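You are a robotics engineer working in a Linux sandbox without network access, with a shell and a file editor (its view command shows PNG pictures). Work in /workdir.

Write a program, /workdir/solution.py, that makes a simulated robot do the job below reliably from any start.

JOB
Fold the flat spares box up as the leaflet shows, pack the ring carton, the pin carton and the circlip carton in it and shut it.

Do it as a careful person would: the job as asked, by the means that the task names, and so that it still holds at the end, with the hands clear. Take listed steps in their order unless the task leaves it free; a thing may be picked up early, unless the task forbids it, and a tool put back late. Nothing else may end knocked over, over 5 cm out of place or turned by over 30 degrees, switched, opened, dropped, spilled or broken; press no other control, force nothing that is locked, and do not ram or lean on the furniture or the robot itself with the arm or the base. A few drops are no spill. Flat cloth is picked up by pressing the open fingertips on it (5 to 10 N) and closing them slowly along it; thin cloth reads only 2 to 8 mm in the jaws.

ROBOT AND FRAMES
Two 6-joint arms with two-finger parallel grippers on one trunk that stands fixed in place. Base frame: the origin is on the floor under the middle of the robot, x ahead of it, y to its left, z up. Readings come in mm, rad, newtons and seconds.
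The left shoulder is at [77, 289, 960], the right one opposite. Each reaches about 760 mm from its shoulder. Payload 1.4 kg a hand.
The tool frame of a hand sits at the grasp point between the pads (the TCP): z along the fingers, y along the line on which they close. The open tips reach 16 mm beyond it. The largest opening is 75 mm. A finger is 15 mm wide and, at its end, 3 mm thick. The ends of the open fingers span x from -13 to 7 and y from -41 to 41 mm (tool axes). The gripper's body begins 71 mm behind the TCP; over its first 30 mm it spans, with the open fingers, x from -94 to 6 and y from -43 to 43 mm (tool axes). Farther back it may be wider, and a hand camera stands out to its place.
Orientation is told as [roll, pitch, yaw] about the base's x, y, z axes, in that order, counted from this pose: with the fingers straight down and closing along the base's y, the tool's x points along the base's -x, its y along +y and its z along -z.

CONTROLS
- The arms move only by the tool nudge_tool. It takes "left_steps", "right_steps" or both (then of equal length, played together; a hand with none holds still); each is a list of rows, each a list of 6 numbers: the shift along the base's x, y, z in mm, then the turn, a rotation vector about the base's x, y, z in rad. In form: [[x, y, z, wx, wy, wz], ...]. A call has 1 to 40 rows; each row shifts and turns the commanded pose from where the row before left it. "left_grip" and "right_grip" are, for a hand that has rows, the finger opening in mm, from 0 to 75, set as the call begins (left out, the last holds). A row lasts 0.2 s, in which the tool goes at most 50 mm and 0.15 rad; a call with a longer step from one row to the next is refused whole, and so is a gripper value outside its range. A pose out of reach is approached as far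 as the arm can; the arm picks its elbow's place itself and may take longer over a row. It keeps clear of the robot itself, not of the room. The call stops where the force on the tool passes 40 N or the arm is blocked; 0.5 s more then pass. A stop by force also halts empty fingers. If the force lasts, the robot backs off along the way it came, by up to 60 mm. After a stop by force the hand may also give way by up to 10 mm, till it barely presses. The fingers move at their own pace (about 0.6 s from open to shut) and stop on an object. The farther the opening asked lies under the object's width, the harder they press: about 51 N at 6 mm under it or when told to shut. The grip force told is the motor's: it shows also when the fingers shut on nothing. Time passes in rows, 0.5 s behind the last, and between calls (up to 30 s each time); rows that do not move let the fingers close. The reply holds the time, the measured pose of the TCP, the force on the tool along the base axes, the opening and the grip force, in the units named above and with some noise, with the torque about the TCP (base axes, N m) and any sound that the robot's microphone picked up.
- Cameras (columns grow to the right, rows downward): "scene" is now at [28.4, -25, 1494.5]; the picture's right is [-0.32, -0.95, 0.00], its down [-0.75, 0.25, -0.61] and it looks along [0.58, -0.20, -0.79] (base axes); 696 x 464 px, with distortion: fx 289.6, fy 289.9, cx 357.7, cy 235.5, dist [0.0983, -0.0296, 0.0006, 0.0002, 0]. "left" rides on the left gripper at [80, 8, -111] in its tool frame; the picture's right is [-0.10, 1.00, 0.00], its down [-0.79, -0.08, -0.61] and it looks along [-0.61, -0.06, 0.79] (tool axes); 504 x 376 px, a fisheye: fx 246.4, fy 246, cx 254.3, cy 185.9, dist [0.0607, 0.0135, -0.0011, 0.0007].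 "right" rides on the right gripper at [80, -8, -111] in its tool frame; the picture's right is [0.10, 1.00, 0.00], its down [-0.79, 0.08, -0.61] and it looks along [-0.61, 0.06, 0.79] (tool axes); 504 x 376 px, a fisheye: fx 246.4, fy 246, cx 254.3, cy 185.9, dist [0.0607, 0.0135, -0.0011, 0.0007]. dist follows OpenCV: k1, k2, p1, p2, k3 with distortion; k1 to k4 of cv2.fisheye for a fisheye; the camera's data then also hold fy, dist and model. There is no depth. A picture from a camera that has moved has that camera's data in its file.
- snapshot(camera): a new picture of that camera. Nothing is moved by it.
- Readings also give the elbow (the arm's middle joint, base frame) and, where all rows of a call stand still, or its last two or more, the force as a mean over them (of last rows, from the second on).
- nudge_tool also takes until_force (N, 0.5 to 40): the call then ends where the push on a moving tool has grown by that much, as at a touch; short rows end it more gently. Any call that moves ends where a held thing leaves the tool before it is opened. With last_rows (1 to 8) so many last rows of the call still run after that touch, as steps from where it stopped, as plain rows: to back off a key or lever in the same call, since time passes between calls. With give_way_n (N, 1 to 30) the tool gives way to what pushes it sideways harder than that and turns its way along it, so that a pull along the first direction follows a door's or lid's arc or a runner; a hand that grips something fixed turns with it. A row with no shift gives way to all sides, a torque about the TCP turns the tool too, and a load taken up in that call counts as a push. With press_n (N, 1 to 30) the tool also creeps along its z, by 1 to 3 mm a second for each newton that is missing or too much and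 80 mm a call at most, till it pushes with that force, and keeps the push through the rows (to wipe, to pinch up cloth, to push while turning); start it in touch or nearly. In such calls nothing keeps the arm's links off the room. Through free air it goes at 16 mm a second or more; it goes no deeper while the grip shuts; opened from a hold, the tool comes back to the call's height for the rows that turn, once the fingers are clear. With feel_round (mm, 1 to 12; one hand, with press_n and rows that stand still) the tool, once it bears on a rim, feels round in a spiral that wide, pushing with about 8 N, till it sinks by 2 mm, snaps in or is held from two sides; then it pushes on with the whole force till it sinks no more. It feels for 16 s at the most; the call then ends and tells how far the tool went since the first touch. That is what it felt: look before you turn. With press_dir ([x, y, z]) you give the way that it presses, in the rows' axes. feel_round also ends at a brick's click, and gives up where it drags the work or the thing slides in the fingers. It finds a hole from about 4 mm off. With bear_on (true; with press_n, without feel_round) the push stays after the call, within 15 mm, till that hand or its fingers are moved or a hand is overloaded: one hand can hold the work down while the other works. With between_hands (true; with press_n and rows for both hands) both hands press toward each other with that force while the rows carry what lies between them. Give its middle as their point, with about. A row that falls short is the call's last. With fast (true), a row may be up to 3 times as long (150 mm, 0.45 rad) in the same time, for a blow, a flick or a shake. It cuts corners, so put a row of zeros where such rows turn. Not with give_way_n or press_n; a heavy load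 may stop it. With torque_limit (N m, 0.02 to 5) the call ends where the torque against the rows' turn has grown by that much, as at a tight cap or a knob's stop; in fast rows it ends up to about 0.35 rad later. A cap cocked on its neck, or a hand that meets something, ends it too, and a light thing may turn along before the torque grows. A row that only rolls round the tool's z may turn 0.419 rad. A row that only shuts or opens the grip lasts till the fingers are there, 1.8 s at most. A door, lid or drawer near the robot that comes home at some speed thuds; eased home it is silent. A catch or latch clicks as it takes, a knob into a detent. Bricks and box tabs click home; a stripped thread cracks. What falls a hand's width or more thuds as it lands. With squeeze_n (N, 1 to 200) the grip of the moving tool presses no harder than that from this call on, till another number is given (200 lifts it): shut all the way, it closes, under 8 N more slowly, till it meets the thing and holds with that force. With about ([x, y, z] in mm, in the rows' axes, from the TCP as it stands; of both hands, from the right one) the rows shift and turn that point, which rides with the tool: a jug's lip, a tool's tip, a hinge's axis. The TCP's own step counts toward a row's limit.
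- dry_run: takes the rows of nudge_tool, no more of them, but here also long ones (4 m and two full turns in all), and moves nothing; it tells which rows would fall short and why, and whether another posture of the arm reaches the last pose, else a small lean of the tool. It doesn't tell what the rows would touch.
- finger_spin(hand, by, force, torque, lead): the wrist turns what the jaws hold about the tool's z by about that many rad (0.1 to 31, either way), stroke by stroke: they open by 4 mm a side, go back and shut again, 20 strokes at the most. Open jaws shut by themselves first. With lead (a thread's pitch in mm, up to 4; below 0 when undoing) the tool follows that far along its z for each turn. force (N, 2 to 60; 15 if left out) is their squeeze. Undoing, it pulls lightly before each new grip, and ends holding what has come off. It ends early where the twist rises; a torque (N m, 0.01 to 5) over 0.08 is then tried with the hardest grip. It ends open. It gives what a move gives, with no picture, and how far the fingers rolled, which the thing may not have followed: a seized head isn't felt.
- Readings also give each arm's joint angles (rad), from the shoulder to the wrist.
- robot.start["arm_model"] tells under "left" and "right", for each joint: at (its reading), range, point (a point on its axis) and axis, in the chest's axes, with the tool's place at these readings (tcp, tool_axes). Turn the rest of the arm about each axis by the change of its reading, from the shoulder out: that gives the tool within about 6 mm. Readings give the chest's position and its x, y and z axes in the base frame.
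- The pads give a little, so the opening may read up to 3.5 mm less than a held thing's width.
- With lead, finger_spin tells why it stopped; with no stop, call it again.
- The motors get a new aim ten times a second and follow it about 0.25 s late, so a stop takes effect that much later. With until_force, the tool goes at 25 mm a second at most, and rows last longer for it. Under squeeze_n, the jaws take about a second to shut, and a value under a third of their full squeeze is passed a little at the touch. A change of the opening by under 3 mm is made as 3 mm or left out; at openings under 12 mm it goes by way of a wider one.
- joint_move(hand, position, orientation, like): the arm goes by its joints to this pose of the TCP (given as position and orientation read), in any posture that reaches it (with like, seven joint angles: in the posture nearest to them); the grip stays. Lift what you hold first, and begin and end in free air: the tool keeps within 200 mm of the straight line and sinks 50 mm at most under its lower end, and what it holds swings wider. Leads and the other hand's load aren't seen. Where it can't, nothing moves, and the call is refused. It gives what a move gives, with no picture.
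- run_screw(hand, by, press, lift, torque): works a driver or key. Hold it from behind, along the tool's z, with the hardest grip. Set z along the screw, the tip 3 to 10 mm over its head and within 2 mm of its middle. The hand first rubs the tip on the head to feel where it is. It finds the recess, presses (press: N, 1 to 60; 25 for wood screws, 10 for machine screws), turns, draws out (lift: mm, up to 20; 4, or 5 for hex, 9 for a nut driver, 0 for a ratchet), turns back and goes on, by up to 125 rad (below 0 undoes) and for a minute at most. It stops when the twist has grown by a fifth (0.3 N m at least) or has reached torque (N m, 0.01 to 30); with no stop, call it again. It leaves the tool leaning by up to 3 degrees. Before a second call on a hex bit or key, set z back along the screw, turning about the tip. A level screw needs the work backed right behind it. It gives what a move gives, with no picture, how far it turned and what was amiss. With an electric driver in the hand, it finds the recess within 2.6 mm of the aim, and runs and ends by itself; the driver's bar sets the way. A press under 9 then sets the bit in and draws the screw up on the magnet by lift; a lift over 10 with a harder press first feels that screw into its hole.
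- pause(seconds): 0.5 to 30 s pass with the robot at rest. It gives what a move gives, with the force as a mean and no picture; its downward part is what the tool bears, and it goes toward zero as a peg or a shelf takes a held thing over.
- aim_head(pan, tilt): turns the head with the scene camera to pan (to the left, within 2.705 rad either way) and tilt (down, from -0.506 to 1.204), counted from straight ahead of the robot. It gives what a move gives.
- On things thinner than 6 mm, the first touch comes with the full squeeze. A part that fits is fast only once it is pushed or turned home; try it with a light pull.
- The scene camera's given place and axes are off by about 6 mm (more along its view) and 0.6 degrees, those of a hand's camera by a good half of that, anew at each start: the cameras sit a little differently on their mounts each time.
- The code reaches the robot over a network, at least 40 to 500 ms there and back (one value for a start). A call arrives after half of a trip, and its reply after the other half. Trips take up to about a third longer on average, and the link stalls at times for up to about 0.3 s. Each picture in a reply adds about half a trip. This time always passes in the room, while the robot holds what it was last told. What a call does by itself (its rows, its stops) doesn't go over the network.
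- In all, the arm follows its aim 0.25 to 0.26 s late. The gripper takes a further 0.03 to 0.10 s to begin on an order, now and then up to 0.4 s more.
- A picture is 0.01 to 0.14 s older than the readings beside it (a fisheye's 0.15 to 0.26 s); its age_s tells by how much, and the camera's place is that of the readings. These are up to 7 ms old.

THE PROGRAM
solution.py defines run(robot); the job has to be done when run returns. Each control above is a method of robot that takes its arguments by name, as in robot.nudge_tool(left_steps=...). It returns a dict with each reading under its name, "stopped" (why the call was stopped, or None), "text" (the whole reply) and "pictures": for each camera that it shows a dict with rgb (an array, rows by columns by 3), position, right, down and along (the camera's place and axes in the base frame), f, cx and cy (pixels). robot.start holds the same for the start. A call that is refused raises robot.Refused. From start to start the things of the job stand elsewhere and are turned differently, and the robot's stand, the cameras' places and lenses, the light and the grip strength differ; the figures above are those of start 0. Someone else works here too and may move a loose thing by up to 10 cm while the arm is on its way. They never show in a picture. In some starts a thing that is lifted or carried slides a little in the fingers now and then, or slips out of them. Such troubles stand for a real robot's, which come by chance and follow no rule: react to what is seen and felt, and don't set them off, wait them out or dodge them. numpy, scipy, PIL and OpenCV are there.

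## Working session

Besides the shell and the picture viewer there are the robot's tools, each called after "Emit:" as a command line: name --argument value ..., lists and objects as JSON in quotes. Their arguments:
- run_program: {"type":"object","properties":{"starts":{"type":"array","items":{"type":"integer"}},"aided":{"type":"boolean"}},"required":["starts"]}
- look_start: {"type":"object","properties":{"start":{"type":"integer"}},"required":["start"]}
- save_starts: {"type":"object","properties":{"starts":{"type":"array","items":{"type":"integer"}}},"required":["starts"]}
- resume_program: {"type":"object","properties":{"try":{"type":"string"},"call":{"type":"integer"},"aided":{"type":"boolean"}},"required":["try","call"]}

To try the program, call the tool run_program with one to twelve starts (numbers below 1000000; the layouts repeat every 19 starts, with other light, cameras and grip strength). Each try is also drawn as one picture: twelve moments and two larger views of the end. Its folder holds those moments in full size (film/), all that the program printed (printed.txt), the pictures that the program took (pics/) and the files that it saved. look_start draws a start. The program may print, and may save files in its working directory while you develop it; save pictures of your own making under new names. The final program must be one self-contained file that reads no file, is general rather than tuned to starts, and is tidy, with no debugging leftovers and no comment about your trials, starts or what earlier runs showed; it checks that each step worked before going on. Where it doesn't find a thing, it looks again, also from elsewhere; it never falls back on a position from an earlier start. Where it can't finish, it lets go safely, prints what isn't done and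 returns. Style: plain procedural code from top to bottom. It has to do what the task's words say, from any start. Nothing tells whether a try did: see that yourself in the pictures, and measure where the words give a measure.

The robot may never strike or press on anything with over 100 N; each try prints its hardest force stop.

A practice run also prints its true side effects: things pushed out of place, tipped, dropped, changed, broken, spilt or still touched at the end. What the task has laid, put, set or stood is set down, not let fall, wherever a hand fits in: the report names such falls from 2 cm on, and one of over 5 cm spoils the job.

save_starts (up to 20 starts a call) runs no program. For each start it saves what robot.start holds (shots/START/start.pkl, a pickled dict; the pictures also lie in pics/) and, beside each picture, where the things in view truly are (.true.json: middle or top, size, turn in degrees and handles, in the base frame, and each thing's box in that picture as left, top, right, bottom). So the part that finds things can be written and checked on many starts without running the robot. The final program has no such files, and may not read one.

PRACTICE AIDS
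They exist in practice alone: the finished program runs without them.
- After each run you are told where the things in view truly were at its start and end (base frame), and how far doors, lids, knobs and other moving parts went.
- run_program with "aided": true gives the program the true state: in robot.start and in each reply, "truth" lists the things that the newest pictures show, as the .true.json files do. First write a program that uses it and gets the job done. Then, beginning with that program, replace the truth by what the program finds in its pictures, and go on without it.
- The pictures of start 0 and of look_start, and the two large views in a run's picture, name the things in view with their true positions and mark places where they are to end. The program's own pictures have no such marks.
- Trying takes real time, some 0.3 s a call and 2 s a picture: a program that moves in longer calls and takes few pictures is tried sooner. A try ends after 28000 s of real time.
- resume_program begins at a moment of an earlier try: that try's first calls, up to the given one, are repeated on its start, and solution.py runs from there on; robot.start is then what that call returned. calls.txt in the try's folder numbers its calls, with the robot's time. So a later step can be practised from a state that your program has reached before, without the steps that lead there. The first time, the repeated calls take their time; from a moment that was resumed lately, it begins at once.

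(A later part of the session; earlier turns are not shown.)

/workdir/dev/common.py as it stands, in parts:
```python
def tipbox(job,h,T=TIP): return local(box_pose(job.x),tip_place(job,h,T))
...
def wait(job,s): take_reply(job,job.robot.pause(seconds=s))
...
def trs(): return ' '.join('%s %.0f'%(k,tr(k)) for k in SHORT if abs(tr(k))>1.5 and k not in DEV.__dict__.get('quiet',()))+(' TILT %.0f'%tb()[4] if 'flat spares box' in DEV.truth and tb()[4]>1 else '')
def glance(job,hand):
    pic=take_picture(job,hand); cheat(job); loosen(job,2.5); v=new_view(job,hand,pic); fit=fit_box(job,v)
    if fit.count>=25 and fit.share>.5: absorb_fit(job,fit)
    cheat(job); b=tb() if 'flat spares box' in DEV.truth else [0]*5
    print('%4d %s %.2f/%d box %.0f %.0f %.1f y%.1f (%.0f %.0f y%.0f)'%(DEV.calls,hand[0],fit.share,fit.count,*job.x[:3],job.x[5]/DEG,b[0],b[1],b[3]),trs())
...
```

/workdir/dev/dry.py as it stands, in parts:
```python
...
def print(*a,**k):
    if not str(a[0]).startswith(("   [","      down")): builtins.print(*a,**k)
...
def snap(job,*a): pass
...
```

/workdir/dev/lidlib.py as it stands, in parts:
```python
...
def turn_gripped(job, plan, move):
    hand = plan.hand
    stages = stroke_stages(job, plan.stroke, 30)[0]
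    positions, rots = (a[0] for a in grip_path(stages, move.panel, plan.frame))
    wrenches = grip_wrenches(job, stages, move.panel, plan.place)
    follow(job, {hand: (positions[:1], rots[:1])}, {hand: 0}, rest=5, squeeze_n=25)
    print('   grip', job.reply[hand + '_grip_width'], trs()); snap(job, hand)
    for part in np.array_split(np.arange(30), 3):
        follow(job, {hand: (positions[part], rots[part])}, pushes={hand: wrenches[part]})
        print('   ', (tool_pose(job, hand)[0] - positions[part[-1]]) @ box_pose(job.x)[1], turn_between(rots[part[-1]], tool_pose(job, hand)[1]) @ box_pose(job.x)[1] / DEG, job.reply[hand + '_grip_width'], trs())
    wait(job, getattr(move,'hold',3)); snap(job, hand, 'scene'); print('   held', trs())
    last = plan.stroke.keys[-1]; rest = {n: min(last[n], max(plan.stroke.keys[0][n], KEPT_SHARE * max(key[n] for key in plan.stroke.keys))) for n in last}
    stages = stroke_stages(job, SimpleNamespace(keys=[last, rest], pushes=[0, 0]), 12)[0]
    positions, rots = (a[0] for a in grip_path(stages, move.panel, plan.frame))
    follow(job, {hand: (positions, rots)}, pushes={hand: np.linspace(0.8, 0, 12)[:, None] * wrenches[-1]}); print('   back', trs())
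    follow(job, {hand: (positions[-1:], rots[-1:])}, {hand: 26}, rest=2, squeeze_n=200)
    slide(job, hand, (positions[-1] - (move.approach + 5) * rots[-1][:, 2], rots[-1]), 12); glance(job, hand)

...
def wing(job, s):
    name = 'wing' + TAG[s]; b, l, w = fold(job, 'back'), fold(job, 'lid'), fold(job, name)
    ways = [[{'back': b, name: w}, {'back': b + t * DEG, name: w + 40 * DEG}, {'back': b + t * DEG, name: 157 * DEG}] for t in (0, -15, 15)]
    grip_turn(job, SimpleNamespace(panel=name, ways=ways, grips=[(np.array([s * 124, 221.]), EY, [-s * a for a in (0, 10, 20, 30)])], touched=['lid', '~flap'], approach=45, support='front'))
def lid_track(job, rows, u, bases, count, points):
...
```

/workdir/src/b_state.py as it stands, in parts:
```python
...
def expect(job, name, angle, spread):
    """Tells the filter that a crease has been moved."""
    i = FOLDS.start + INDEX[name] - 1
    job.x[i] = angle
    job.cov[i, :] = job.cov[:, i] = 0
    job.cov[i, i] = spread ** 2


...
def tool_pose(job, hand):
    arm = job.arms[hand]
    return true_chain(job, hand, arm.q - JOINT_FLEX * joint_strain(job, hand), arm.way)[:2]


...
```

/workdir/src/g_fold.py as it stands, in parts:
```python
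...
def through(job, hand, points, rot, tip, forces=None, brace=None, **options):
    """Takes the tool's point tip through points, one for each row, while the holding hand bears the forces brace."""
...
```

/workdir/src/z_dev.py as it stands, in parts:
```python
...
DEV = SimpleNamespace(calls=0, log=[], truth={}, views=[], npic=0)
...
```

```bash
cd /workdir && ./p "" 170
```

```text
== 065_start4
--- turn at call 384, clock 821
   shift right 0.20688107443461112 0
 388 r 0.96/184 box 381 130 740.8 y0.8 (371 135 y2) be- 91 be+ 90 bk 43 lid 20
 394 r 0.96/103 box 452 127 740.7 y52.2 (445 134 y53) be- 91 be+ 90 bk 43 lid 20
--- wingm at call 394, clock 841
   plan left cost 0.19 total 0.19 at (array([-124.,  221.]), 0, np.int64(0), {'back': 43, 'wing-': 157}) z [ -0. -46. -89.] x [100.  -0.  -0.] hold [  0. -68.] [0. 0. 0.]
 396 l 0.78/84 box 455 124 740.6 y52.9 (445 134 y53) be- 91 be+ 90
   grip 17.3 be- 91 be+ 90 lid 20
    [ 0.2  1.1 -0.6] [ 0.6 -0.3 -1.3] 2.4 be- 91 lid 21 w- 47
    [ 0.2  0.7 -0.2] [ 0.6 -0.3 -0.7] 2.4 be- 91 lid 20 w- 101
    [-0.9  1.8 -1.3] [ 0.5 -1.  -2. ] 2.4 be- 91 lid 19 flp -20 w- 154
   held be- 91 bk 43 lid 19 flp -20 w- 154
   back be- 91 be+ 90 bk 43 lid 20 flp -8 w- 91
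 413 l 0.83/155 box 453 128 740.8 y53.4 (446 133 y54) be- 91 be+ 90 bk 42 lid 20 flp -8 w- 89
--- wingp at call 413, clock 875
   plan left cost 0.12 total 0.12 at (array([124., 221.]), 0, np.int64(1), {'back': 42, 'wing+': 157}) z [ -0. -47. -88.] x [-100.    0.   -0.] hold [  0. -68.] [0. 0. 0.
 415 l 0.72/80 box 454 130 740.9 y51.8 (446 134 y54) be- 91 be+ 90 flp -8
   grip 13.7 be- 91 be+ 90 lid 20 flp -8
    [ 3.  -4.   1.4] [-0.4 -0.6  0.5] 2.4 be- 91 be+ 90 lid 18 flp -8 w+ 42
    [ 0.8 -3.9  2.4] [-0.8 -0.2  0.3] 2.9 be- 91 be+ 90 lid 18 flp -8 w+ 88
    [-0.2 -5.1  3.4] [-1.   0.1 -0. ] 3.1 be- 91 be+ 90 lid 20 flp -8 w+ 137 TILT 2
   held be+ 90 bk 38 lid 20 flp -8 w+ 138 TILT 2
   back be- 91 be+ 90 bk 38 lid 22 flp -8 w+ 90
 428 l 0.61/147 box 451 133 740.9 y51.5 (447 138 y52) be- 91 be+ 90 lid 19 flp -8 w+ 79
--- turn2 at call 428, clock 903
   shift right 0.06032987247871724 -40
 434 r 0.89/187 box 453 130 741.1 y50.7 (447 138 y52) be- 91 be+ 90 bk 38 flp -8 w- 89
 440 r 0.86/108 box 403 98 740.9 y9.1 (397 102 y9) be- 91 be+ 90 bk 38 flp -8 w- 89
--- flap at call 440, clock 924
   plan left cost 0.29 total 0.71 at (array([-20., 272.]), 15, np.int64(1), {'back': 5, 'lid': 8, 'flap': 120}) z [ 26. -65. -72.] x [-97. -17. -19.] hold [ 25. -68.] [ 1
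 445 r 0.95/105 box 406 97 741.0 y8.5 (397 102 y9) be- 91 be+ 90 bk 38 lid 18 flp -8
 450 l 0.89/167 box 404 95 740.8 y9.0 (396 103 y10) be+ 90 bk 38 lid 18 flp -8 w- 89
   grip 13.2 be+ 90 bk 38 lid 18 flp -8 w- 89 w+ 79
    [-1.7  1.7 -0.2] [0.1 0.4 0.5] 2.4 be+ 90 lid 16 flp 29 w- 89 w+ 79
    [-0.8  1.6 -0.7] [-0.   0.1  0. ] 2.4 be+ 90 lid 18 flp 74 w- 89 w+ 79
    [ 0.8 -0.2  0.3] [-0.1 -0.2 -0. ] 2.4 be+ 90 lid 15 flp 118 w- 89 w+ 79
   held lid 15 flp 118 w- 89 w+ 79
   back lid 14 flp 68 w- 89 w+ 79
 467 l 0.62/76 box 403 98 740.8 y9.1 (396 105 y9) be- 91 be+ 90 lid 14 flp 67 w- 89
--- press at call 467, clock 964
   plan left cost 0.06 total 0.06 at [ 25. 292.] z [ 24.  -0. -97.] x [-84. -50. -21.] hold [ 25. -68.] [0. 0. 0.]
 469 l 0.97/129 box 404 98 740.7 y8.9 (396 105 y9) be- 91 be+ 90 bk 5 flp 67
      18/20 of 198 off [ 0.  -3.5 -3.1] extra 0.0 be- 91 be+ 90 bk 5 lid 14 flp 67 w+ 79
      36/38 of 198 off [-0.7 -5.2 -3.3] extra 0.2 be- 91 be+ 90 bk 5 lid 14 flp 67 w+ 79
      54/56 of 198 off [-1.3 -5.7 -2.8] extra 0.3 be- 91 be+ 90 bk 5 lid 14 flp 67 w+ 79
      73/74 of 198 off [-0.1 -5.2 -2.1] extra 0.5 be- 91 be+ 90 bk 5 lid 14 flp 67 w+ 79
      92/93 of 198 off [-0.5 -4.7 -1.2] extra 0.6 be- 91 be+ 90 bk 5 lid 14 flp 67 w- 89 w+ 79
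      112/112 of 198 off [ 0.4 -4.9 -1.1] extra 0.6 be- 91 be+ 90 bk 5 lid 14 flp 65 w- 89 w+ 79
      136/132 of 198 off [-0.4 -2.2  1.5] extra 0.5 be- 91 be+ 90 bk 5 lid 14 flp 64 w- 89 w+ 79
      158/156 of 198 off [-3.8  3.5 -3.8] extra -0.1 be- 91 be+ 90 lid 10 flp 64 w- 89 w+ 79
      177/178 of 198 off [ 0.2  3.6 -4.2] extra -0.5 be- 91 be+ 90 lid 5 flp 64 w- 89 w+ 79
      192/197 of 198 off [ 0.1  3.3 -3. ] extra -0.4 be- 91 be+ 90 flp 64 w- 89 w+ 79
      193/198 of 198 off [-0.4  2.4 -2.8] extra 0.0 be- 91 be+ 90 flp 64 w- 89 w+ 79
      194/198 of 198 off [-1.9  0.8 -2.9] extra 1.1 be- 91 be+ 90 flp 64 w- 89 w+ 79
      held be- 91 be+ 90 flp 64 w- 89 w+ 79
 485 l 1.00/116 box 401 99 740.8 y8.7 (396 105 y9) be+ 90 lid 6 flp 64 w+ 79
--- up at call 485, clock 994
Traceback (most recent call last):
  File "solution.py", line 1775, in run
  File "solution.py", line 1976, in up
  File "solution.py", line 1966, in plan_lid
  File "solution.py", line 1284, in pair_up
<run_path>.Failed: the hands cannot both get at the box
--- fail at call 485, clock 994
```

```bash
cd /workdir && cat src/c_vision.py; cat dev/offline.py dev/mont.py
```

```text
# ---------------------------------------------------------------- seeing the box

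SHELF = grid_points(np.linspace(20, 165, 4), np.linspace(-420, 420, 9), [860, 900])


def take_picture(job, name):
    return job.robot.snapshot(camera=name)["pictures"][name]


def colour_maps(picture):
    """Warmth (log of red over blue) and log brightness."""
    rgb = cv2.GaussianBlur(picture["rgb"].astype(np.float32), (0, 0), 0.7) + 6
    return np.log(rgb[..., 0] / rgb[..., 2]), np.log(rgb.mean(2))


def sample(image, pixels, beyond=np.nan):
    pixels = np.asarray(pixels, np.float32)
    flat = pixels.reshape(-1, pixels.shape[-2], 2) if pixels.ndim > 2 else pixels[None]
    if flat.size == 0:
        return np.zeros(pixels.shape[:-1], np.float32)
    values = cv2.remap(image, flat, None, cv2.INTER_LINEAR, borderMode=cv2.BORDER_CONSTANT, borderValue=beyond)
    return values.reshape(pixels.shape[:-1] + image.shape[2:])


def robot_mask(job, name, picture, camera):
    """1 where the robot may hide the scene, or the lens gives no picture."""
    mask = np.zeros(picture["rgb"].shape[:2], np.uint8)
    shapes = [SHELF] if name == "scene" else []
    for hand in HANDS:
        parts = arm_shapes(job, hand)
        shapes += parts[:3] if hand == name else parts
    for points in shapes:
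        points = points[unit(local(camera, points))[:, 2] > (0.3 if name == "scene" else 0.05)]
        if len(points) > 2:
            cv2.fillConvexPoly(mask, cv2.convexHull(project(picture, camera, points).round().astype(np.int32)), 1)
    if name != "scene":
        rows, columns = np.indices(mask.shape)
        mask[np.hypot(columns - picture["cx"], rows - picture["cy"]) > 1.13 * picture["f"]] = 1
    size = 5 if name == "scene" else 9
    return cv2.dilate(mask, np.ones((size, size), np.uint8)).astype(np.float32)


def new_view(job, name, picture):
    camera, slope = camera_state(job, name, picture)
    warmth, light = colour_maps(picture)
    return SimpleNamespace(name=name, picture=picture, camera=camera, slope=slope, warmth=warmth, light=light,
                           mask=robot_mask(job, name, picture, camera), card=None)


def shifted_camera(camera, change):
    return camera[0] + change[:3], turn(change[3:]) @ camera[1]


def visible_edges(view, camera, poses, chosen=None):
    """Where the panels' edges lie in the picture, and whether card or background lies beyond them."""
    pick = np.arange(len(EDGES.panel)) if chosen is None else np.flatnonzero(chosen[EDGES.panel])
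    panel, crease = EDGES.panel[pick], EDGES.crease[pick]
    rots = np.array([p[1] for p in poses])[panel]
    points = np.array([p[0] for p in poses])[panel] + np.einsum("nij,nj->ni", rots, EDGES.at[pick])
    outward = np.einsum("nij,nj->ni", rots, EDGES.normal[pick])
    along = np.cross(rots[..., 2], outward)
    ray = unit(points - camera[0])
    facing = -(ray * rots[..., 2]).sum(1)
    across = unit(np.cross(along, ray))
    across *= np.sign((across * outward).sum(1))[:, None]
    points = points + HALF_CARD * np.where(crease[:, None], across, rots[..., 2] * np.sign(facing)[:, None])
    pixels = project(view.picture, camera, points)
    gradient = np.stack([project(view.picture, camera, points + e) - pixels for e in np.eye(3)], -1)
    normal = unit(np.einsum("nij,nj->ni", gradient, along)[:, ::-1] * [1, -1])
    scale = np.einsum("ni,nij,nj->n", normal, gradient, across)
    normal *= np.sign(scale)[:, None]
    scale = np.maximum(np.abs(scale), 0.05)
    rows = np.arange(len(pick))
    depths = ray_depths(poses, camera[0], points - across * 1.0, 1.0)
    depths[panel, rows] = np.inf
    distance = np.linalg.norm(points - camera[0], axis=1)
    seen = depths.min(0) > 1 - 5 / distance
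    depths = ray_depths(poses, camera[0], points + across * (1.5 + 2.5 / scale)[:, None])
    depths[panel, rows] = np.inf
    backed = np.isfinite(depths.min(0))
    seen &= ~(backed & (crease | (depths.min(0) < 1 + 7 / distance)))
    seen &= (sample(view.mask, pixels, 1.0) < 0.5) & (local(camera, points)[:, 2] > 20)
    seen &= np.abs(facing) * scale * 35 > 3
    return SimpleNamespace(panel=panel[seen], points=points[seen], pixels=pixels[seen], normal=normal[seen],
                           scale=scale[seen], backed=backed[seen],
                           gradient=np.einsum("ni,nij->nj", normal, gradient)[seen])


def card_warmth(view, edges):
    inside = sample(view.warmth, edges.pixels - 5 * edges.normal)
    inside = inside[np.isfinite(inside)]
    return float(np.clip(np.percentile(inside, 75), 0.22, 0.75)) if len(inside) > 10 else 0.45


def edge_strength(view, edges, reach):
    """How much each place along the edges' normals looks like the edge of card."""
    offsets = np.arange(-reach - 2.5, reach + 2.6, 0.5)
    pixels = edges.pixels[:, None] + edges.normal[:, None] * offsets[:, None]
    warmth, light = sample(view.warmth, pixels), sample(view.light, pixels)
    free = sample(view.mask, pixels, 1.0) < 0.5
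    cooler = warmth[:, 3:-7] - warmth[:, 7:-3]
    darker = light[:, 3:-7] - light[:, 7:-3]
    on_card = warmth[:, :-10] > view.card - 0.2
    off_card = warmth[:, 10:] < view.card - 0.17
    silhouette = (np.maximum(cooler, 0) + 0.6 * np.abs(darker)) * np.where(off_card, 1.0, 0.3)
    inner = np.maximum(darker, -0.7 * darker) * np.where(off_card, 0.3, 1.0)
    strength = np.where(edges.backed[:, None], inner, silhouette) * (on_card & free[:, :-10] & free[:, 10:])
    return offsets[5:-5], np.nan_to_num(strength)


def strongest(offsets, strength, spread, least):
    """For each profile the offset of the best peak near its middle, and whether there is one."""
    padded = np.pad(strength, ((0, 0), (2, 2)))
    peaks = (strength >= padded[:, 1:-3]) & (strength >= padded[:, 3:-1]) & (strength > least)
    score = peaks * np.minimum(strength, 0.35) * np.exp(-0.5 * (offsets / spread[:, None]) ** 2)
    best = score.argmax(1)
    rows = np.arange(len(best))
    near = np.stack([padded[rows, best + k] for k in range(5)], 1)
    near = np.maximum(near - 0.5 * near[:, 2:3], 1e-9)
    return offsets[best] + 0.5 * (near @ np.arange(-2, 3)) / near.sum(1), score[rows, best] > 0.1 * least


def edge_slopes(edges, camera, poses):
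    """Pixels by which each edge moves outward for a unit change of box pose, creases and camera pose."""
    g = edges.gradient
    origin, rot = poses[0]
    yaw = unit(rot[:, 0] * [1, 1, 0])
    axes = np.array([yaw, np.cross(EZ, yaw), EZ])
    pivots = np.array([place(pose, p.point) for pose, p in zip(poses[1:], PANELS[1:])])
    creases = np.array([pose[1] @ p.axis for pose, p in zip(poses[1:], PANELS[1:])])
    folds = np.einsum("nkj,nj->nk", np.cross(creases, edges.points[:, None] - pivots), g) * MOVED_BY[edges.panel]
    return np.hstack([g, np.cross(edges.points - origin, g) @ axes.T, folds,
                      -g, -np.cross(edges.points - camera[0], g)])


def fit_box(job, view):
    """Fits the box's edges to one picture. Returns the fit; absorb_fit takes it into the filter."""
    slope = np.vstack([np.eye(len(job.x))[:20], view.slope])
    jitter = [0.3] * 3 + [0.0005 if view.name == "scene" else 0.0012] * 3
    prior = slope @ job.cov @ slope.T + np.diag(np.r_[[1e-12] * 20, np.square(jitter)])
    weight = np.linalg.inv(prior)
    change, posterior, share, count = np.zeros(26), prior, 0.0, 0
    for shrink in (1.0, 0.7, 0.5, 0.3, 0.18, 0.1, 0.05, 0.0, 0.0):
        state = job.x[:20] + change[:20]
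        camera = shifted_camera(view.camera, change[20:])
        poses = panel_poses(box_pose(state), state[FOLDS])
        edges = visible_edges(view, camera, poses)
        if len(edges.panel) < 8:
            break
        view.card = card_warmth(view, edges)
        slopes = edge_slopes(edges, camera, poses)
        noise = np.hypot(0.45, 0.5 * edges.scale)
        doubt = np.sqrt(np.maximum(np.einsum("ni,ij,nj->n", slopes, shrink ** 2 * prior + posterior * (shrink < 1),
                                             slopes), 0))
        spread = np.minimum(np.hypot(doubt, 1.5 * noise), 22)
        found, ok = strongest(*edge_strength(view, edges, np.ceil(2.2 * spread.max())), spread, 0.05)
        step = np.zeros(26)
        for width in (1.5, 1.0, 0.6, 0.4):
            miss = found - slopes @ step
            tolerance = np.hypot(width * np.minimum(doubt, 22), 1.3 * noise)
            trust = ok * np.where(edges.backed, 0.5, 1.0) / (1 + (miss / tolerance) ** 2) ** 2
            trust = trust / (2.0 * np.hypot(noise, 0.25 * shrink * doubt)) ** 2
            posterior = np.linalg.inv(weight + slopes.T @ (slopes * trust[:, None]))
            step = posterior @ (slopes.T @ (trust * found) - weight @ change)
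        change = change + step
        good = ok & (np.abs(found - slopes @ step) < 2.5 * noise)
        count, share = int(good.sum()), good[~edges.backed].sum() / max((~edges.backed).sum(), 1)
    return SimpleNamespace(slope=slope, prior=prior, change=change, posterior=posterior, share=share, count=count)


def absorb_fit(job, fit):
    absorb(job, fit.slope, fit.prior, fit.change, fit.posterior)


def finger_outline(opening):
    """Points on the fingers' outline as their own camera sees it, with the edges' directions and outsides."""
    rows = []
    for side in (1, -1):
        for z in np.arange(13.0, -10, -2):
            back, front = (np.interp(-z, -FINGER[:, 0], FINGER[:, k]) for k in (1, 2))
            thick = 3 + 0.05 * (16 - z) + 0.003 * (16 - z) ** 2
            rows.append([back, side * opening / 2, z, 0.8, 0, 1, 0, -side, 0])
            rows.append([front, side * (opening / 2 + thick), z, -0.08, -side * 0.15, 1, 0, side, 0])
        for y in (1.0, 1.4, 1.8):
            rows.append([6, side * (opening / 2 + y), 16, 0, 1, 0, 0, 0, 1])
    rows = np.array(rows)
    return rows[:, :3], rows[:, 3:6], rows[:, 6:]


def fit_fingers(job, hand, picture):
    """Finds how the hand's camera sits on its mount from where it sees the open fingers."""
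    points, along, away = finger_outline(job.arms[hand].opening)
    light = np.exp(colour_maps(picture)[1])
    slope = np.eye(len(job.x))[ARM[hand]][-6:]
    prior = slope @ job.cov @ slope.T
    weight = np.linalg.inv(prior)
    change = np.zeros(6)
    for spread in (7.0, 5.0, 3.0, 2.0, 1.5, 1.5):
        camera = shifted_camera(camera_mount(job, hand), change)
        pixels = project(picture, camera, points)
        gradient = np.stack([project(picture, camera, points + e) - pixels for e in np.eye(3)], -1)
        normal = unit(np.einsum("nij,nj->ni", gradient, along)[:, ::-1] * [1, -1])
        normal *= np.sign(np.einsum("ni,nij,nj->n", normal, gradient, away))[:, None]
        g = np.einsum("ni,nij->nj", normal, gradient)
        offsets = np.arange(-2.5 * spread - 1, 2.5 * spread + 1.1, 0.5)
        profile = sample(light, pixels[:, None] + normal[:, None] * offsets[:, None])
        rise = (profile[:, 4:] - profile[:, :-4]) / 150 * (profile[:, :-4] < 120)
        found, ok = strongest(offsets[2:-2], np.nan_to_num(rise), np.full(len(points), spread), 0.1)
        slopes = np.hstack([-g, -np.cross(points - camera[0], g)])
        step = np.zeros(6)
        for tolerance in (spread, spread / 2):
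            trust = ok / (1 + ((found - slopes @ step) / tolerance) ** 2) ** 2 / 0.8 ** 2
            posterior = np.linalg.inv(weight + slopes.T @ (slopes * trust[:, None]))
            step = posterior @ (slopes.T @ (trust * found) - weight @ change)
        change = change + step
    share = (ok & (np.abs(found) < 1.2)).mean()
    if share > 0.7:
        absorb(job, slope, prior, change, posterior)
    return share > 0.7


def table_map(view, origin, size, step, image, height):
    """An image of the view laid on the level plane at height; rows run along x and columns along y."""
    x, y = np.meshgrid(origin[0] + step * np.arange(size[0]), origin[1] + step * np.arange(size[1]), indexing="ij")
    points = np.stack([x, y, np.full(x.shape, height)], -1)
    pixels = project(view.picture, view.camera, points)
    seen = (sample(view.mask, pixels, 1.0) < 0.5) & (unit(local(view.camera, points))[..., 2] > 0.35)
    return np.nan_to_num(sample(image, pixels, 0.0)), seen


def find_blank(job, view):
    """Searches the whole table for the flat blank. Returns how well it matches, and x, y and yaw."""
    step, half = 5.0, 66
    origin = np.array([100.0, -500.0]) - half * step
    size = (140 + 2 * half, 210 + 2 * half)
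    warmth, seen = table_map(view, origin, size, step, view.warmth, job.x[2])
    light = table_map(view, origin, size, step, view.light, job.x[2])[0]
    grey = np.median(view.warmth)
    card = np.clip((warmth - grey - 0.22) / 0.1, -1, 1)
    card = np.where(light < np.median(view.light) - 0.45, -1, card) * seen
    best = (-1.0, 0, 0, 0)
    for yaw in np.arange(0, 360, 4) * DEG:
        shape = np.zeros((2 * half + 1,) * 2, np.uint8)
        for panel in PANELS:
            corners = panel.corners @ spin(2, yaw)[:2, :2].T / step + half
            cv2.fillConvexPoly(shape, (corners[:, ::-1] * 16).round().astype(np.int32), 1, shift=4)
        ring = cv2.dilate(shape, np.ones((11, 11), np.uint8)) - shape
        pattern = (shape / shape.sum() - ring / ring.sum()).astype(np.float32) / 2
        _, score, _, (j, i) = cv2.minMaxLoc(cv2.matchTemplate(card.astype(np.float32), pattern, cv2.TM_CCORR))
        best = max(best, (score, *(origin + step * (np.array([i, j]) + half)), yaw))
    return best


"""loads the built solution without running it; make(start) gives a job at the true layout"""
import sys,pickle,json,glob,os
os.chdir('/tmp'); src=open('/workdir/solution.py').read(); exec(compile(src,'solution.py','exec')); print=_print
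def make(s):
    st=pickle.load(open(f'/workdir/shots/{s}/start.pkl','rb')); job=new_job(SimpleNamespace(start=st))
    T={}
    for f in glob.glob(f'/workdir/shots/{s}/**/*.true.json',recursive=True):
        for t in json.load(open(f))['things']: T[t['name']]=t
    b=T['flat spares box']; job.x[[0,1,5]]=*b['centre'][:2],b['yaw']*DEG
    n=unit([1,0,-.25]) if s not in (5,18) else unit([.707,.707,-.25])
    job.leaflet=(n,n@(np.r_[job.x[:2],740]+235*unit(n*[1,1,0])))
    job.obstacles={k:(np.array(t['centre']),np.hypot(*t['size'][:2])/2) for k,t in T.items() if 'carton' in k}
    for h in HANDS: job.arms[h].q=solve_joints(h,*park_pose(h))[0]
    return job
def load(run,label):
    d=glob.glob(f'/workdir/runs/{run}*')[0]; n,state=pickle.load(open(f'{d}/ckpt_{label}.pkl','rb'))
    return SimpleNamespace(robot=None,reply={},**state)
"""mont.py RUN OUT x0 y0 x1 y1 scale cols names...: crops side by side"""
import sys,glob,cv2,numpy as np
d=sorted(glob.glob('/workdir/runs/'+(sys.argv[1] if '_' in sys.argv[1] else '%03d_*'%int(sys.argv[1]))))[0]
x0,y0,x1,y1=map(int,sys.argv[3:7]); s=float(sys.argv[7]); cols=int(sys.argv[8]); ims=[]
for n in sys.argv[9:]:
    f=glob.glob(f'{d}/pics/{n}*.png')[0]; im=cv2.imread(f)[y0:y1,x0:x1]
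    im=cv2.resize(im,None,fx=s,fy=s,interpolation=cv2.INTER_CUBIC); cv2.putText(im,n,(4,16),0,.55,(0,255,255),1); ims.append(im)
while len(ims)%cols: ims.append(0*ims[0])
cv2.imwrite('/workdir/pics/'+sys.argv[2]+'.png',np.vstack([np.hstack(ims[i:i+cols]) for i in range(0,len(ims),cols)]))
```

```bash
cd /workdir && sed -i 's/loosen(job,2.5)/loosen(job,1.0)/' dev/common.py && for f in dev/lidlib.py dev/z1.py; do sed -i 's/rest=5, squeeze_n=25)/rest=8, squeeze_n=45)/; s/np.array(\[s \* 124, 221.\])/np.array([s * 122, 220.])/; s/^    follow(job, {hand: (positions\[-1:\], rots\[-1:\])}, {hand: 26}, rest=2, squeeze_n=200)/&\n    for n in rest: expect(job, n, rest[n], 8 * DEG)/' $f; done; ./build.py z1 065_start4 wingp && python3 dev/dry.py "VERBOSE=False" 2>&1| grep -E "^---|plan|Fail" | cut -c1-150
```

```text
resume 065_start4 call 413
--- wingp
   plan left cost 0.12 total 0.12 at (array([122., 220.]), 0, np.int64(1), {'back': 42, 'wing+': 157}) z [ -0. -47. -88.] x [-100.    0.   -0.] hold [
--- turn2
--- flap
   plan left cost 0.29 total 0.72 at (array([-20., 272.]), 15, np.int64(1), {'back': 5, 'lid': 8, 'flap': 120}) z [ 26. -57. -78.] x [-97. -15. -21.] 
--- press
   plan left cost 0.04 total 0.04 at [-25. 292.] z [   0.   -0. -100.] x [-100.    0.   -0.] hold [ 25. -68.] [0. 0. 0.]
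--- up
  File "solution.py", line 1967, in plan_lid
Failed: the hands cannot both get at the box
```

Emit:
resume_program --try "065_start4" --call 413 --aided true

```text
start 4: the program ran to its end; ended at 1032 s after 100 calls; force stops 0; side effects: kit box roll is still touched; kit box lid is still touched; picture: runs/066_start4/film.png
truly, at the start (base frame, mm): flat spares box middle [372.0, 136.0, 741.0], turned 2.0 degrees; ring carton middle [448.0, -132.0, 749.0], turned 167.0 degrees; flat spares box inside top [372.0, 137.0, 743.0], turned 2.0 degrees; pin carton middle [535.0, -189.0, 750.0], turned -83.0 degrees; circlip carton middle [525.0, -75.0, 749.0], turned -74.0 degrees; flat spares box left side middle [251.0, 132.0, 741.0], turned to 0.0 degrees (shut 90.0, open 0.0); flat spares box left front ear middle [255.0, 34.0, 741.0], turned to -0.0 degrees (shut 90.0, open 0.0); flat spares box front wall middle [375.0, 40.0, 741.0], turned to -0.0 degrees (shut 90.0, open 0.0); flat spares box wall top middle [376.0, 13.0, 741.0], turned to -0.0 degrees (shut 90.0, open 0.0); flat spares box inner wall middle [377.0, -14.0, 741.0], turned to -0.0 degrees (shut 90.0, open 0.0); flat spares box left back ear middle [248.0, 227.0, 741.0], turned to 0.0 degrees (shut 90.0, open 0.0); flat spares box back wall middle [369.0, 231.0, 741.0], turned to -0.0 degrees (shut 90.0, open 0.0); flat spares box right side middle [492.0, 140.0, 741.0], turned to 0.0 degrees (shut 90.0, open 0.0); flat spares box right front ear middle [496.0, 42.0, 741.0], turned to -0.0 degrees (shut 90.0, open 0.0); flat spares box right back ear middle [489.0, 235.0, 741.0], turned to 0.0 degrees (shut 90.0, open 0.0); flat spares box left lid wing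 middle [255.0, 321.0, 741.0], turned to 0.0 degrees (shut 90.0, open 0.0)
truly, at the end (base frame, mm): flat spares box middle [396.0, 103.0, 742.0], turned 9.0 degrees; ring carton middle [448.0, -132.0, 749.0], turned 167.0 degrees; pin carton middle [535.0, -189.0, 750.0], turned -83.0 degrees; circlip carton middle [525.0, -75.0, 749.0], turned -74.0 degrees; flat spares box left front ear middle [341.0, 24.0, 766.0], turned to 89.6 degrees (shut 90.0, open 0.0); flat spares box wall top middle [407.0, 35.0, 790.0], turned to 80.6 degrees (shut 90.0, open 0.0); flat spares box lid flap middle [406.0, 45.0, 771.0], turned to 102.1 degrees (shut 90.0, open 0.0); flat spares box inner wall middle [407.0, 39.0, 767.0], turned to 98.5 degrees (shut 90.0, open 0.0); flat spares box front wall middle [408.0, 32.0, 766.0], turned to 89.7 degrees (shut 90.0, open 0.0); flat spares box lid middle [396.0, 107.0, 790.0], turned to 89.2 degrees (shut 90.0, open 0.0); flat spares box right side middle [492.0, 118.0, 766.0], turned to 89.1 degrees (shut 90.0, open 0.0); flat spares box left lid wing middle [305.0, 89.0, 772.0], turned to 88.6 degrees (shut 90.0, open 0.0); flat spares box left side middle [301.0, 87.0, 766.0], turned to 89.1 degrees (shut 90.0, open 0.0); flat spares box back wall middle [385.0, 173.0, 766.0], turned to 90.5 degrees (shut 90.0, open 0.0); flat spares box left back ear middle [316.0, 158.0, 766.0], turned to 90.8 degrees (shut 90.0, open 0.0); leaflet middle [722.0, 171.0, 873.0], turned -91.0 degrees
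truly, parts that move: flat spares box left side turns from 90 (shut) to 0 (open) degrees: 0 at the start, 0 to 89.1 on the way, 89.1 at the end; flat spares box left front ear turns from 90 (shut) to 0 (open) degrees: -0 at the start, -0 to 89.9 on the way, 89.6 at the end; flat spares box front wall turns from 90 (shut) to 0 (open) degrees: -0 at the start, -0 to 90.1 on the way, 89.7 at the end; flat spares box wall top turns from 90 (shut) to 0 (open) degrees: -0 at the start, -0 to 81.5 on the way, 80.6 at the end; flat spares box inner wall turns from 90 (shut) to 0 (open) degrees: -0 at the start, -0 to 99.6 on the way, 98.5 at the end; flat spares box left back ear turns from 90 (shut) to 0 (open) degrees: 0 at the start, 0 to 91.3 on the way, 90.8 at the end; flat spares box back wall turns from 90 (shut) to 0 (open) degrees: -0 at the start, -0.2 to 90.5 on the way, 90.5 at the end; flat spares box right side turns from 90 (shut) to 0 (open) degrees: 0 at the start, 0 to 89.1 on the way, 89.1 at the end
```

```bash
cd /workdir && ./p "" 150
```

```text
== 066_start4
--- wingp at call 413, clock 875
   plan left cost 0.12 total 0.12 at (array([122., 220.]), 0, np.int64(1), {'back': 42, 'wing+': 157}) z [ -0. -47. -88.] x [-100.    0.   -0.] hold [
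 415 l 0.69/84 box 454 128 740.9 y52.9 (446 134 y54) be- 91 be+ 90 flp -8
   grip 2.2 be- 91 be+ 90 lid 19 flp -8
    [ 1.5 -3.1  0.3] [-0.3  0.1  1.3] 1.9 be- 91 be+ 90 lid 19 flp -8 w+ 48
    [-2.4 -2.4  0.4] [-0.4  1.1  1.4] 2.2 be- 91 be+ 90 lid 19 flp -8 w+ 101
    [-2.8 -0.1 -1.2] [-0.1  1.8  1.8] 2.2 be- 91 be+ 90 lid 20 flp -19 w+ 154
   held be+ 90 bk 40 lid 20 flp -20 w+ 156
   back be- 91 be+ 90 bk 40 lid 21 flp -9 w+ 92
 428 l 0.84/196 box 452 129 740.8 y52.6 (447 136 y53) be- 91 be+ 90 lid 20 flp -9 w+ 90
--- turn2 at call 428, clock 904
   shift right 0.060330348413855095 -40
 434 r 0.87/185 box 452 127 741.0 y52.0 (447 135 y53) be- 91 be+ 90 bk 40 lid 19 w- 89
 440 r 0.91/110 box 402 96 740.9 y9.2 (396 100 y9) be- 91 be+ 90 bk 40 flp -9 w- 89
--- flap at call 440, clock 924
   plan left cost 0.29 total 0.71 at (array([-20., 272.]), 15, np.int64(1), {'back': 5, 'lid': 8, 'flap': 120}) z [ 26. -62. -74.] x [-97. -16. -20.] 
 445 r 0.95/105 box 404 95 741.1 y8.6 (396 100 y9) be- 91 be+ 90 bk 40 flp -9 w+ 90
 450 l 0.81/137 box 404 94 740.8 y8.6 (396 102 y10) be+ 90 bk 40 lid 19 flp -9 w- 89
   grip 2.2 be+ 90 bk 40 lid 19 flp -10 w- 89 w+ 90
    [0.8 2.8 1.3] [ 0.1 -0.2  0.9] 2.2 be+ 90 lid 17 flp 29 w- 89 w+ 90
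    [ 1.6  1.3 -0.4] [-0.1 -0.5  0.2] 1.9 be+ 90 lid 18 flp 74 w- 89 w+ 90
    [ 3.1 -1.1 -0.2] [-0.9 -0.6 -0.3] 1.9 be+ 90 lid 14 flp 118 w- 89 w+ 90
   held lid 14 flp 118 w- 89 w+ 90
   back be+ 90 lid 13 flp 68 w- 89 w+ 90
 466 l 0.89/251 box 403 94 740.9 y8.9 (396 103 y10) be+ 90 lid 13 flp 67 w- 89 w+ 90
--- press at call 466, clock 964
   plan left cost 0.04 total 0.04 at [  0. 292.] z [   0.   -0. -100.] x [-100.    0.   -0.] hold [ 25. -68.] [0. 0. 0.]
 468 l 0.94/146 box 403 95 740.9 y8.8 (396 103 y10) be+ 90 lid 13 flp 67 w- 89
      21/20 of 76 off [ 0.5 -1.6  0.9] extra 0.0 be+ 90 lid 14 flp 100 w- 89 w+ 90
      40/41 of 76 off [ 0.6  5.6 -2.9] extra -0.3 be+ 90 lid 6 flp 119 w- 89 w+ 90
      62/60 of 76 off [ 0.4  2.7 -0.8] extra -0.2 be+ 90 flp 150 w- 89 w+ 90
      72/76 of 76 off [ 0.2  2.2 -2.8] extra -0.6 be+ 90 flp 172 w- 89 w+ 90
      73/76 of 76 off [ 0.5  1.7 -2.4] extra -0.3 be+ 90 flp 172 w- 89 w+ 90
      73/76 of 76 off [ 0.5  1.7 -2.3] extra 0.6 be+ 90 flp 172 w- 89 w+ 90
      held be+ 90 flp 172 w- 89 w+ 90
 478 l 0.92/175 box 403 95 740.9 y8.8 (396 103 y9) be+ 90 lid 6 flp 102 w- 89 w+ 90
--- up at call 478, clock 985
   plan left cost 0.31 total 2.23 at 40 z [ 24.  -0. -97.] x [-97.  -0. -24.] hold [-50. -69.] [  0.  62. -79.]
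 483 r 0.90/207 box 404 97 740.6 y8.6 (396 103 y9) be- 91 lid 6 flp 102 w- 89 w+ 90
[-57.1 -67.4  50.8]
 490 l 0.89/100 box 403 96 740.6 y8.9 (396 103 y9) be- 91 lid 6 flp 102 w- 89 w+ 90
      45/41 of 329 off [ 0.7 -1.  -0.1] extra 0.0 be- 91 bk 14 lid 10 flp 102 w- 89 w+ 90
      88/86 of 329 off [1.  0.1 0.1] extra -0.7 be- 91 bk 24 lid 14 flp 102 w- 89 w+ 90
      129/128 of 329 off [0.3 0.2 0.2] extra -1.0 be- 91 bk 35 lid 18 flp 102 w- 89 w+ 90
      169/170 of 329 off [ 1.  -0.3 -1. ] extra -1.0 be- 91 bk 46 lid 21 flp 102 w- 89 w+ 90
      208/209 of 329 off [-1.8 -0.2 -0.8] extra -1.0 be- 91 bk 57 lid 25 flp 102 w- 89 w+ 90
      248/248 of 329 off [-1.6  0.3  0.2] extra -0.9 be- 91 be+ 90 bk 68 lid 30 flp 102 w- 89 w+ 90
      288/288 of 329 off [ 1.9 -0.2 -0.5] extra -1.0 be- 91 be+ 90 bk 83 lid 31 flp 102 w- 89 w+ 90
      327/328 of 329 off [ 1.5 -1.5  1.5] extra -1.0 be- 91 be+ 90 bk 83 lid 42 flp 102 w- 89 w+ 90
      327/329 of 329 off [ 1.4 -1.1  1. ] extra -1.0 be- 91 be+ 90 bk 83 lid 43 flp 102 w- 89 w+ 90
      329/329 of 329 off [ 0.8 -0.4  0.5] extra -0.3 be- 91 be+ 90 bk 83 lid 44 flp 102 w- 89 w+ 90
be+ 90 lid 44 flp 102 w- 89 w+ 90 [396.0, 103.0, 742.0, 9.0, 0]
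--- shut at call 503, clock 1020
      11/10 of 91 off [ 0.9  0.4 -0.6] extra 0.0 be+ 90 lid 50 flp 102 w- 89 w+ 90
      20/21 of 91 off [ 0.9  1.5 -2.4] extra -0.2 be+ 90 lid 56 flp 102 w- 89 w+ 90
      30/30 of 91 off [ 1.1  0.4 -0.6] extra -0.3 be+ 90 lid 60 flp 102 w- 89 w+ 90
      39/40 of 91 off [ 1.3  1.3 -1.6] extra -0.3 be+ 90 lid 65 flp 102 w- 89 w+ 90
      49/49 of 91 off [ 1.2 -1.7  1.5] extra -0.4 be+ 90 lid 69 flp 102 w- 89 w+ 90
      60/59 of 91 off [ 0.7  1.2 -0.9] extra -0.5 be+ 90 lid 75 flp 102 w- 89 w+ 90
      72/70 of 91 off [-0.5  1.5 -0.9] extra -0.7 be+ 90 lid 81 flp 102 w- 89 w+ 90
      82/82 of 91 off [-0.3  0.3 -0. ] extra -1.0 be+ 90 lid 85 flp 102 w- 89 w+ 90
      91/91 of 91 off [-0.6  0.2 -0.2] extra -1.0 be+ 90 lid 89 flp 102 w- 89 w+ 90
be+ 90 lid 89 flp 102 w- 89 w+ 90 [396.0, 103.0, 742.0, 9.0, 0]
--- end at call 513, clock 1032
```

```bash
cd /workdir && cat dev/lidlib.py > dev/z2.py; cat >> dev/z2.py <<'E'
def home(job):
    plan=job.plan; h=plan.hand; p,R=tool_pose(job,h); expect(job,'back',90*DEG,.02); expect(job,'lid',90*DEG,.02)
    for f in (3,6,10):
        through(job,h,[p]*4,R,np.zeros(3),np.outer([f]*4,-EZ)); print(f,tipbox(job,h),trs())
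    for f in (3,0):
        through(job,h,[p]*3,R,np.zeros(3),np.outer([f]*3,-EZ)); print(f,tipbox(job,h),trs())
    for up in (4,8,14,22,35,50):
        through(job,h,[p+up*EZ]*3,R,np.zeros(3)); snap(job,'scene'); print(up,tipbox(job,h),trs())
    for k in range(2): wait(job,20); snap(job,'scene'); print(trs())
DEV_STEPS=[('home',home)]
DEV.quiet = 's- s+ fe- fe+ fr rim in'.split()
E
./build.py z2 066_start4 end home
```

```text
resume 066_start4 call 513
```

Emit:
resume_program --try "066_start4" --call 513 --aided true

```text
start 4: the program ran to its end; ended at 1089 s after 21 calls; force stops 0; side effects: kit box roll is still touched; picture: runs/067_start4/film.png
truly, at the start (base frame, mm): flat spares box middle [372.0, 136.0, 741.0], turned 2.0 degrees; ring carton middle [448.0, -132.0, 749.0], turned 167.0 degrees; flat spares box inside top [372.0, 137.0, 743.0], turned 2.0 degrees; pin carton middle [535.0, -189.0, 750.0], turned -83.0 degrees; circlip carton middle [525.0, -75.0, 749.0], turned -74.0 degrees; flat spares box left side middle [251.0, 132.0, 741.0], turned to 0.0 degrees (shut 90.0, open 0.0); flat spares box left front ear middle [255.0, 34.0, 741.0], turned to -0.0 degrees (shut 90.0, open 0.0); flat spares box front wall middle [375.0, 40.0, 741.0], turned to -0.0 degrees (shut 90.0, open 0.0); flat spares box wall top middle [376.0, 13.0, 741.0], turned to -0.0 degrees (shut 90.0, open 0.0); flat spares box inner wall middle [377.0, -14.0, 741.0], turned to -0.0 degrees (shut 90.0, open 0.0); flat spares box left back ear middle [248.0, 227.0, 741.0], turned to 0.0 degrees (shut 90.0, open 0.0); flat spares box back wall middle [369.0, 231.0, 741.0], turned to -0.0 degrees (shut 90.0, open 0.0); flat spares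 box right side middle [492.0, 140.0, 741.0], turned to 0.0 degrees (shut 90.0, open 0.0); flat spares box right front ear middle [496.0, 42.0, 741.0], turned to -0.0 degrees (shut 90.0, open 0.0); flat spares box right back ear middle [489.0, 235.0, 741.0], turned to 0.0 degrees (shut 90.0, open 0.0); flat spares box left lid wing middle [255.0, 321.0, 741.0], turned to 0.0 degrees (shut 90.0, open 0.0)
truly, at the end (base frame, mm): flat spares box middle [396.0, 103.0, 742.0], turned 9.0 degrees; ring carton middle [448.0, -132.0, 749.0], turned 167.0 degrees; flat spares box inside top [396.0, 104.0, 743.0], turned 9.0 degrees; pin carton middle [535.0, -189.0, 750.0], turned -83.0 degrees; circlip carton middle [525.0, -75.0, 749.0], turned -74.0 degrees; flat spares box left front ear middle [341.0, 24.0, 766.0], turned to 89.6 degrees (shut 90.0, open 0.0); flat spares box wall top middle [407.0, 35.0, 790.0], turned to 80.6 degrees (shut 90.0, open 0.0); flat spares box front wall middle [408.0, 32.0, 766.0], turned to 89.6 degrees (shut 90.0, open 0.0); flat spares box inner wall middle [407.0, 39.0, 767.0], turned to 98.4 degrees (shut 90.0, open 0.0); flat spares box left side middle [301.0, 87.0, 766.0], turned to 89.6 degrees (shut 90.0, open 0.0); flat spares box lid flap middle [389.0, 146.0, 896.0], turned to 101.8 degrees (shut 90.0, open 0.0); flat spares box right side middle [492.0, 118.0, 766.0], turned to 89.5 degrees (shut 90.0, open 0.0); flat spares box right lid wing middle [477.0, 179.0, 840.0], turned to 89.6 degrees (shut 90.0, open 0.0); flat spares box lid middle [383.0, 182.0, 843.0], turned to 55.6 degrees (shut 90.0, open 0.0); flat spares box left lid wing middle [295.0, 150.0, 840.0], turned to 88.6 degrees (shut 90.0, open 0.0);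 flat spares box left back ear middle [316.0, 159.0, 766.0], turned to 88.5 degrees (shut 90.0, open 0.0)
truly, parts that move: flat spares box left side turns from 90 (shut) to 0 (open) degrees: 0 at the start, 0 to 89.6 on the way, 89.6 at the end; flat spares box left front ear turns from 90 (shut) to 0 (open) degrees: -0 at the start, -0 to 89.9 on the way, 89.6 at the end; flat spares box front wall turns from 90 (shut) to 0 (open) degrees: -0 at the start, -0 to 90.1 on the way, 89.6 at the end; flat spares box wall top turns from 90 (shut) to 0 (open) degrees: -0 at the start, -0 to 81.5 on the way, 80.6 at the end; flat spares box inner wall turns from 90 (shut) to 0 (open) degrees: -0 at the start, -0 to 99.6 on the way, 98.4 at the end; flat spares box left back ear turns from 90 (shut) to 0 (open) degrees: 0 at the start, 0 to 91.2 on the way, 88.5 at the end; flat spares box back wall turns from 90 (shut) to 0 (open) degrees: -0 at the start, -0.2 to 90.5 on the way, 90.5 at the end; flat spares box right side turns from 90 (shut) to 0 (open) degrees: 0 at the start, 0 to 89.5 on the way, 89.5 at the end
```

```bash
cd /workdir && ./p "" 150
```

```text
== 067_start4
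--- home at call 513, clock 1032
3 [ 42.4 -53.3  46.8] be+ 90 lid 91 flp 102 w- 89 w+ 90
6 [ 39.6 -49.7  42.1] be+ 90 lid 93 flp 102 w- 89 w+ 90
10 [ 39.5 -47.3  41.2] be+ 90 lid 93 flp 102 w- 89 w+ 90
3 [ 38.3 -47.5  42.9] be+ 90 lid 93 flp 102 w- 89 w+ 90
0 [ 43.6 -54.6  53.9] be+ 90 lid 88 flp 102 w- 89 w+ 90
4 [ 46.  -53.9  58.7] be+ 90 lid 88 flp 102 w- 89 w+ 90
8 [ 44.5 -53.5  61.1] be+ 90 lid 88 flp 102 w- 89 w+ 90
14 [ 43.7 -53.   67.3] be+ 89 lid 85 flp 102 w- 89 w+ 90
22 [ 42.9 -53.4  73.5] be+ 89 lid 83 flp 102 w- 89 w+ 90
35 [ 43.9 -52.5  86.2] be+ 89 lid 78 flp 102 w- 89 w+ 90
50 [ 43.6 -53.6 102.3] be+ 89 lid 62 flp 102 w- 89 w+ 90
be- 88 lid 56 flp 102 w- 89 w+ 90
be- 88 lid 56 flp 102 w- 89 w+ 90
--- end at call 534, clock 1089
```

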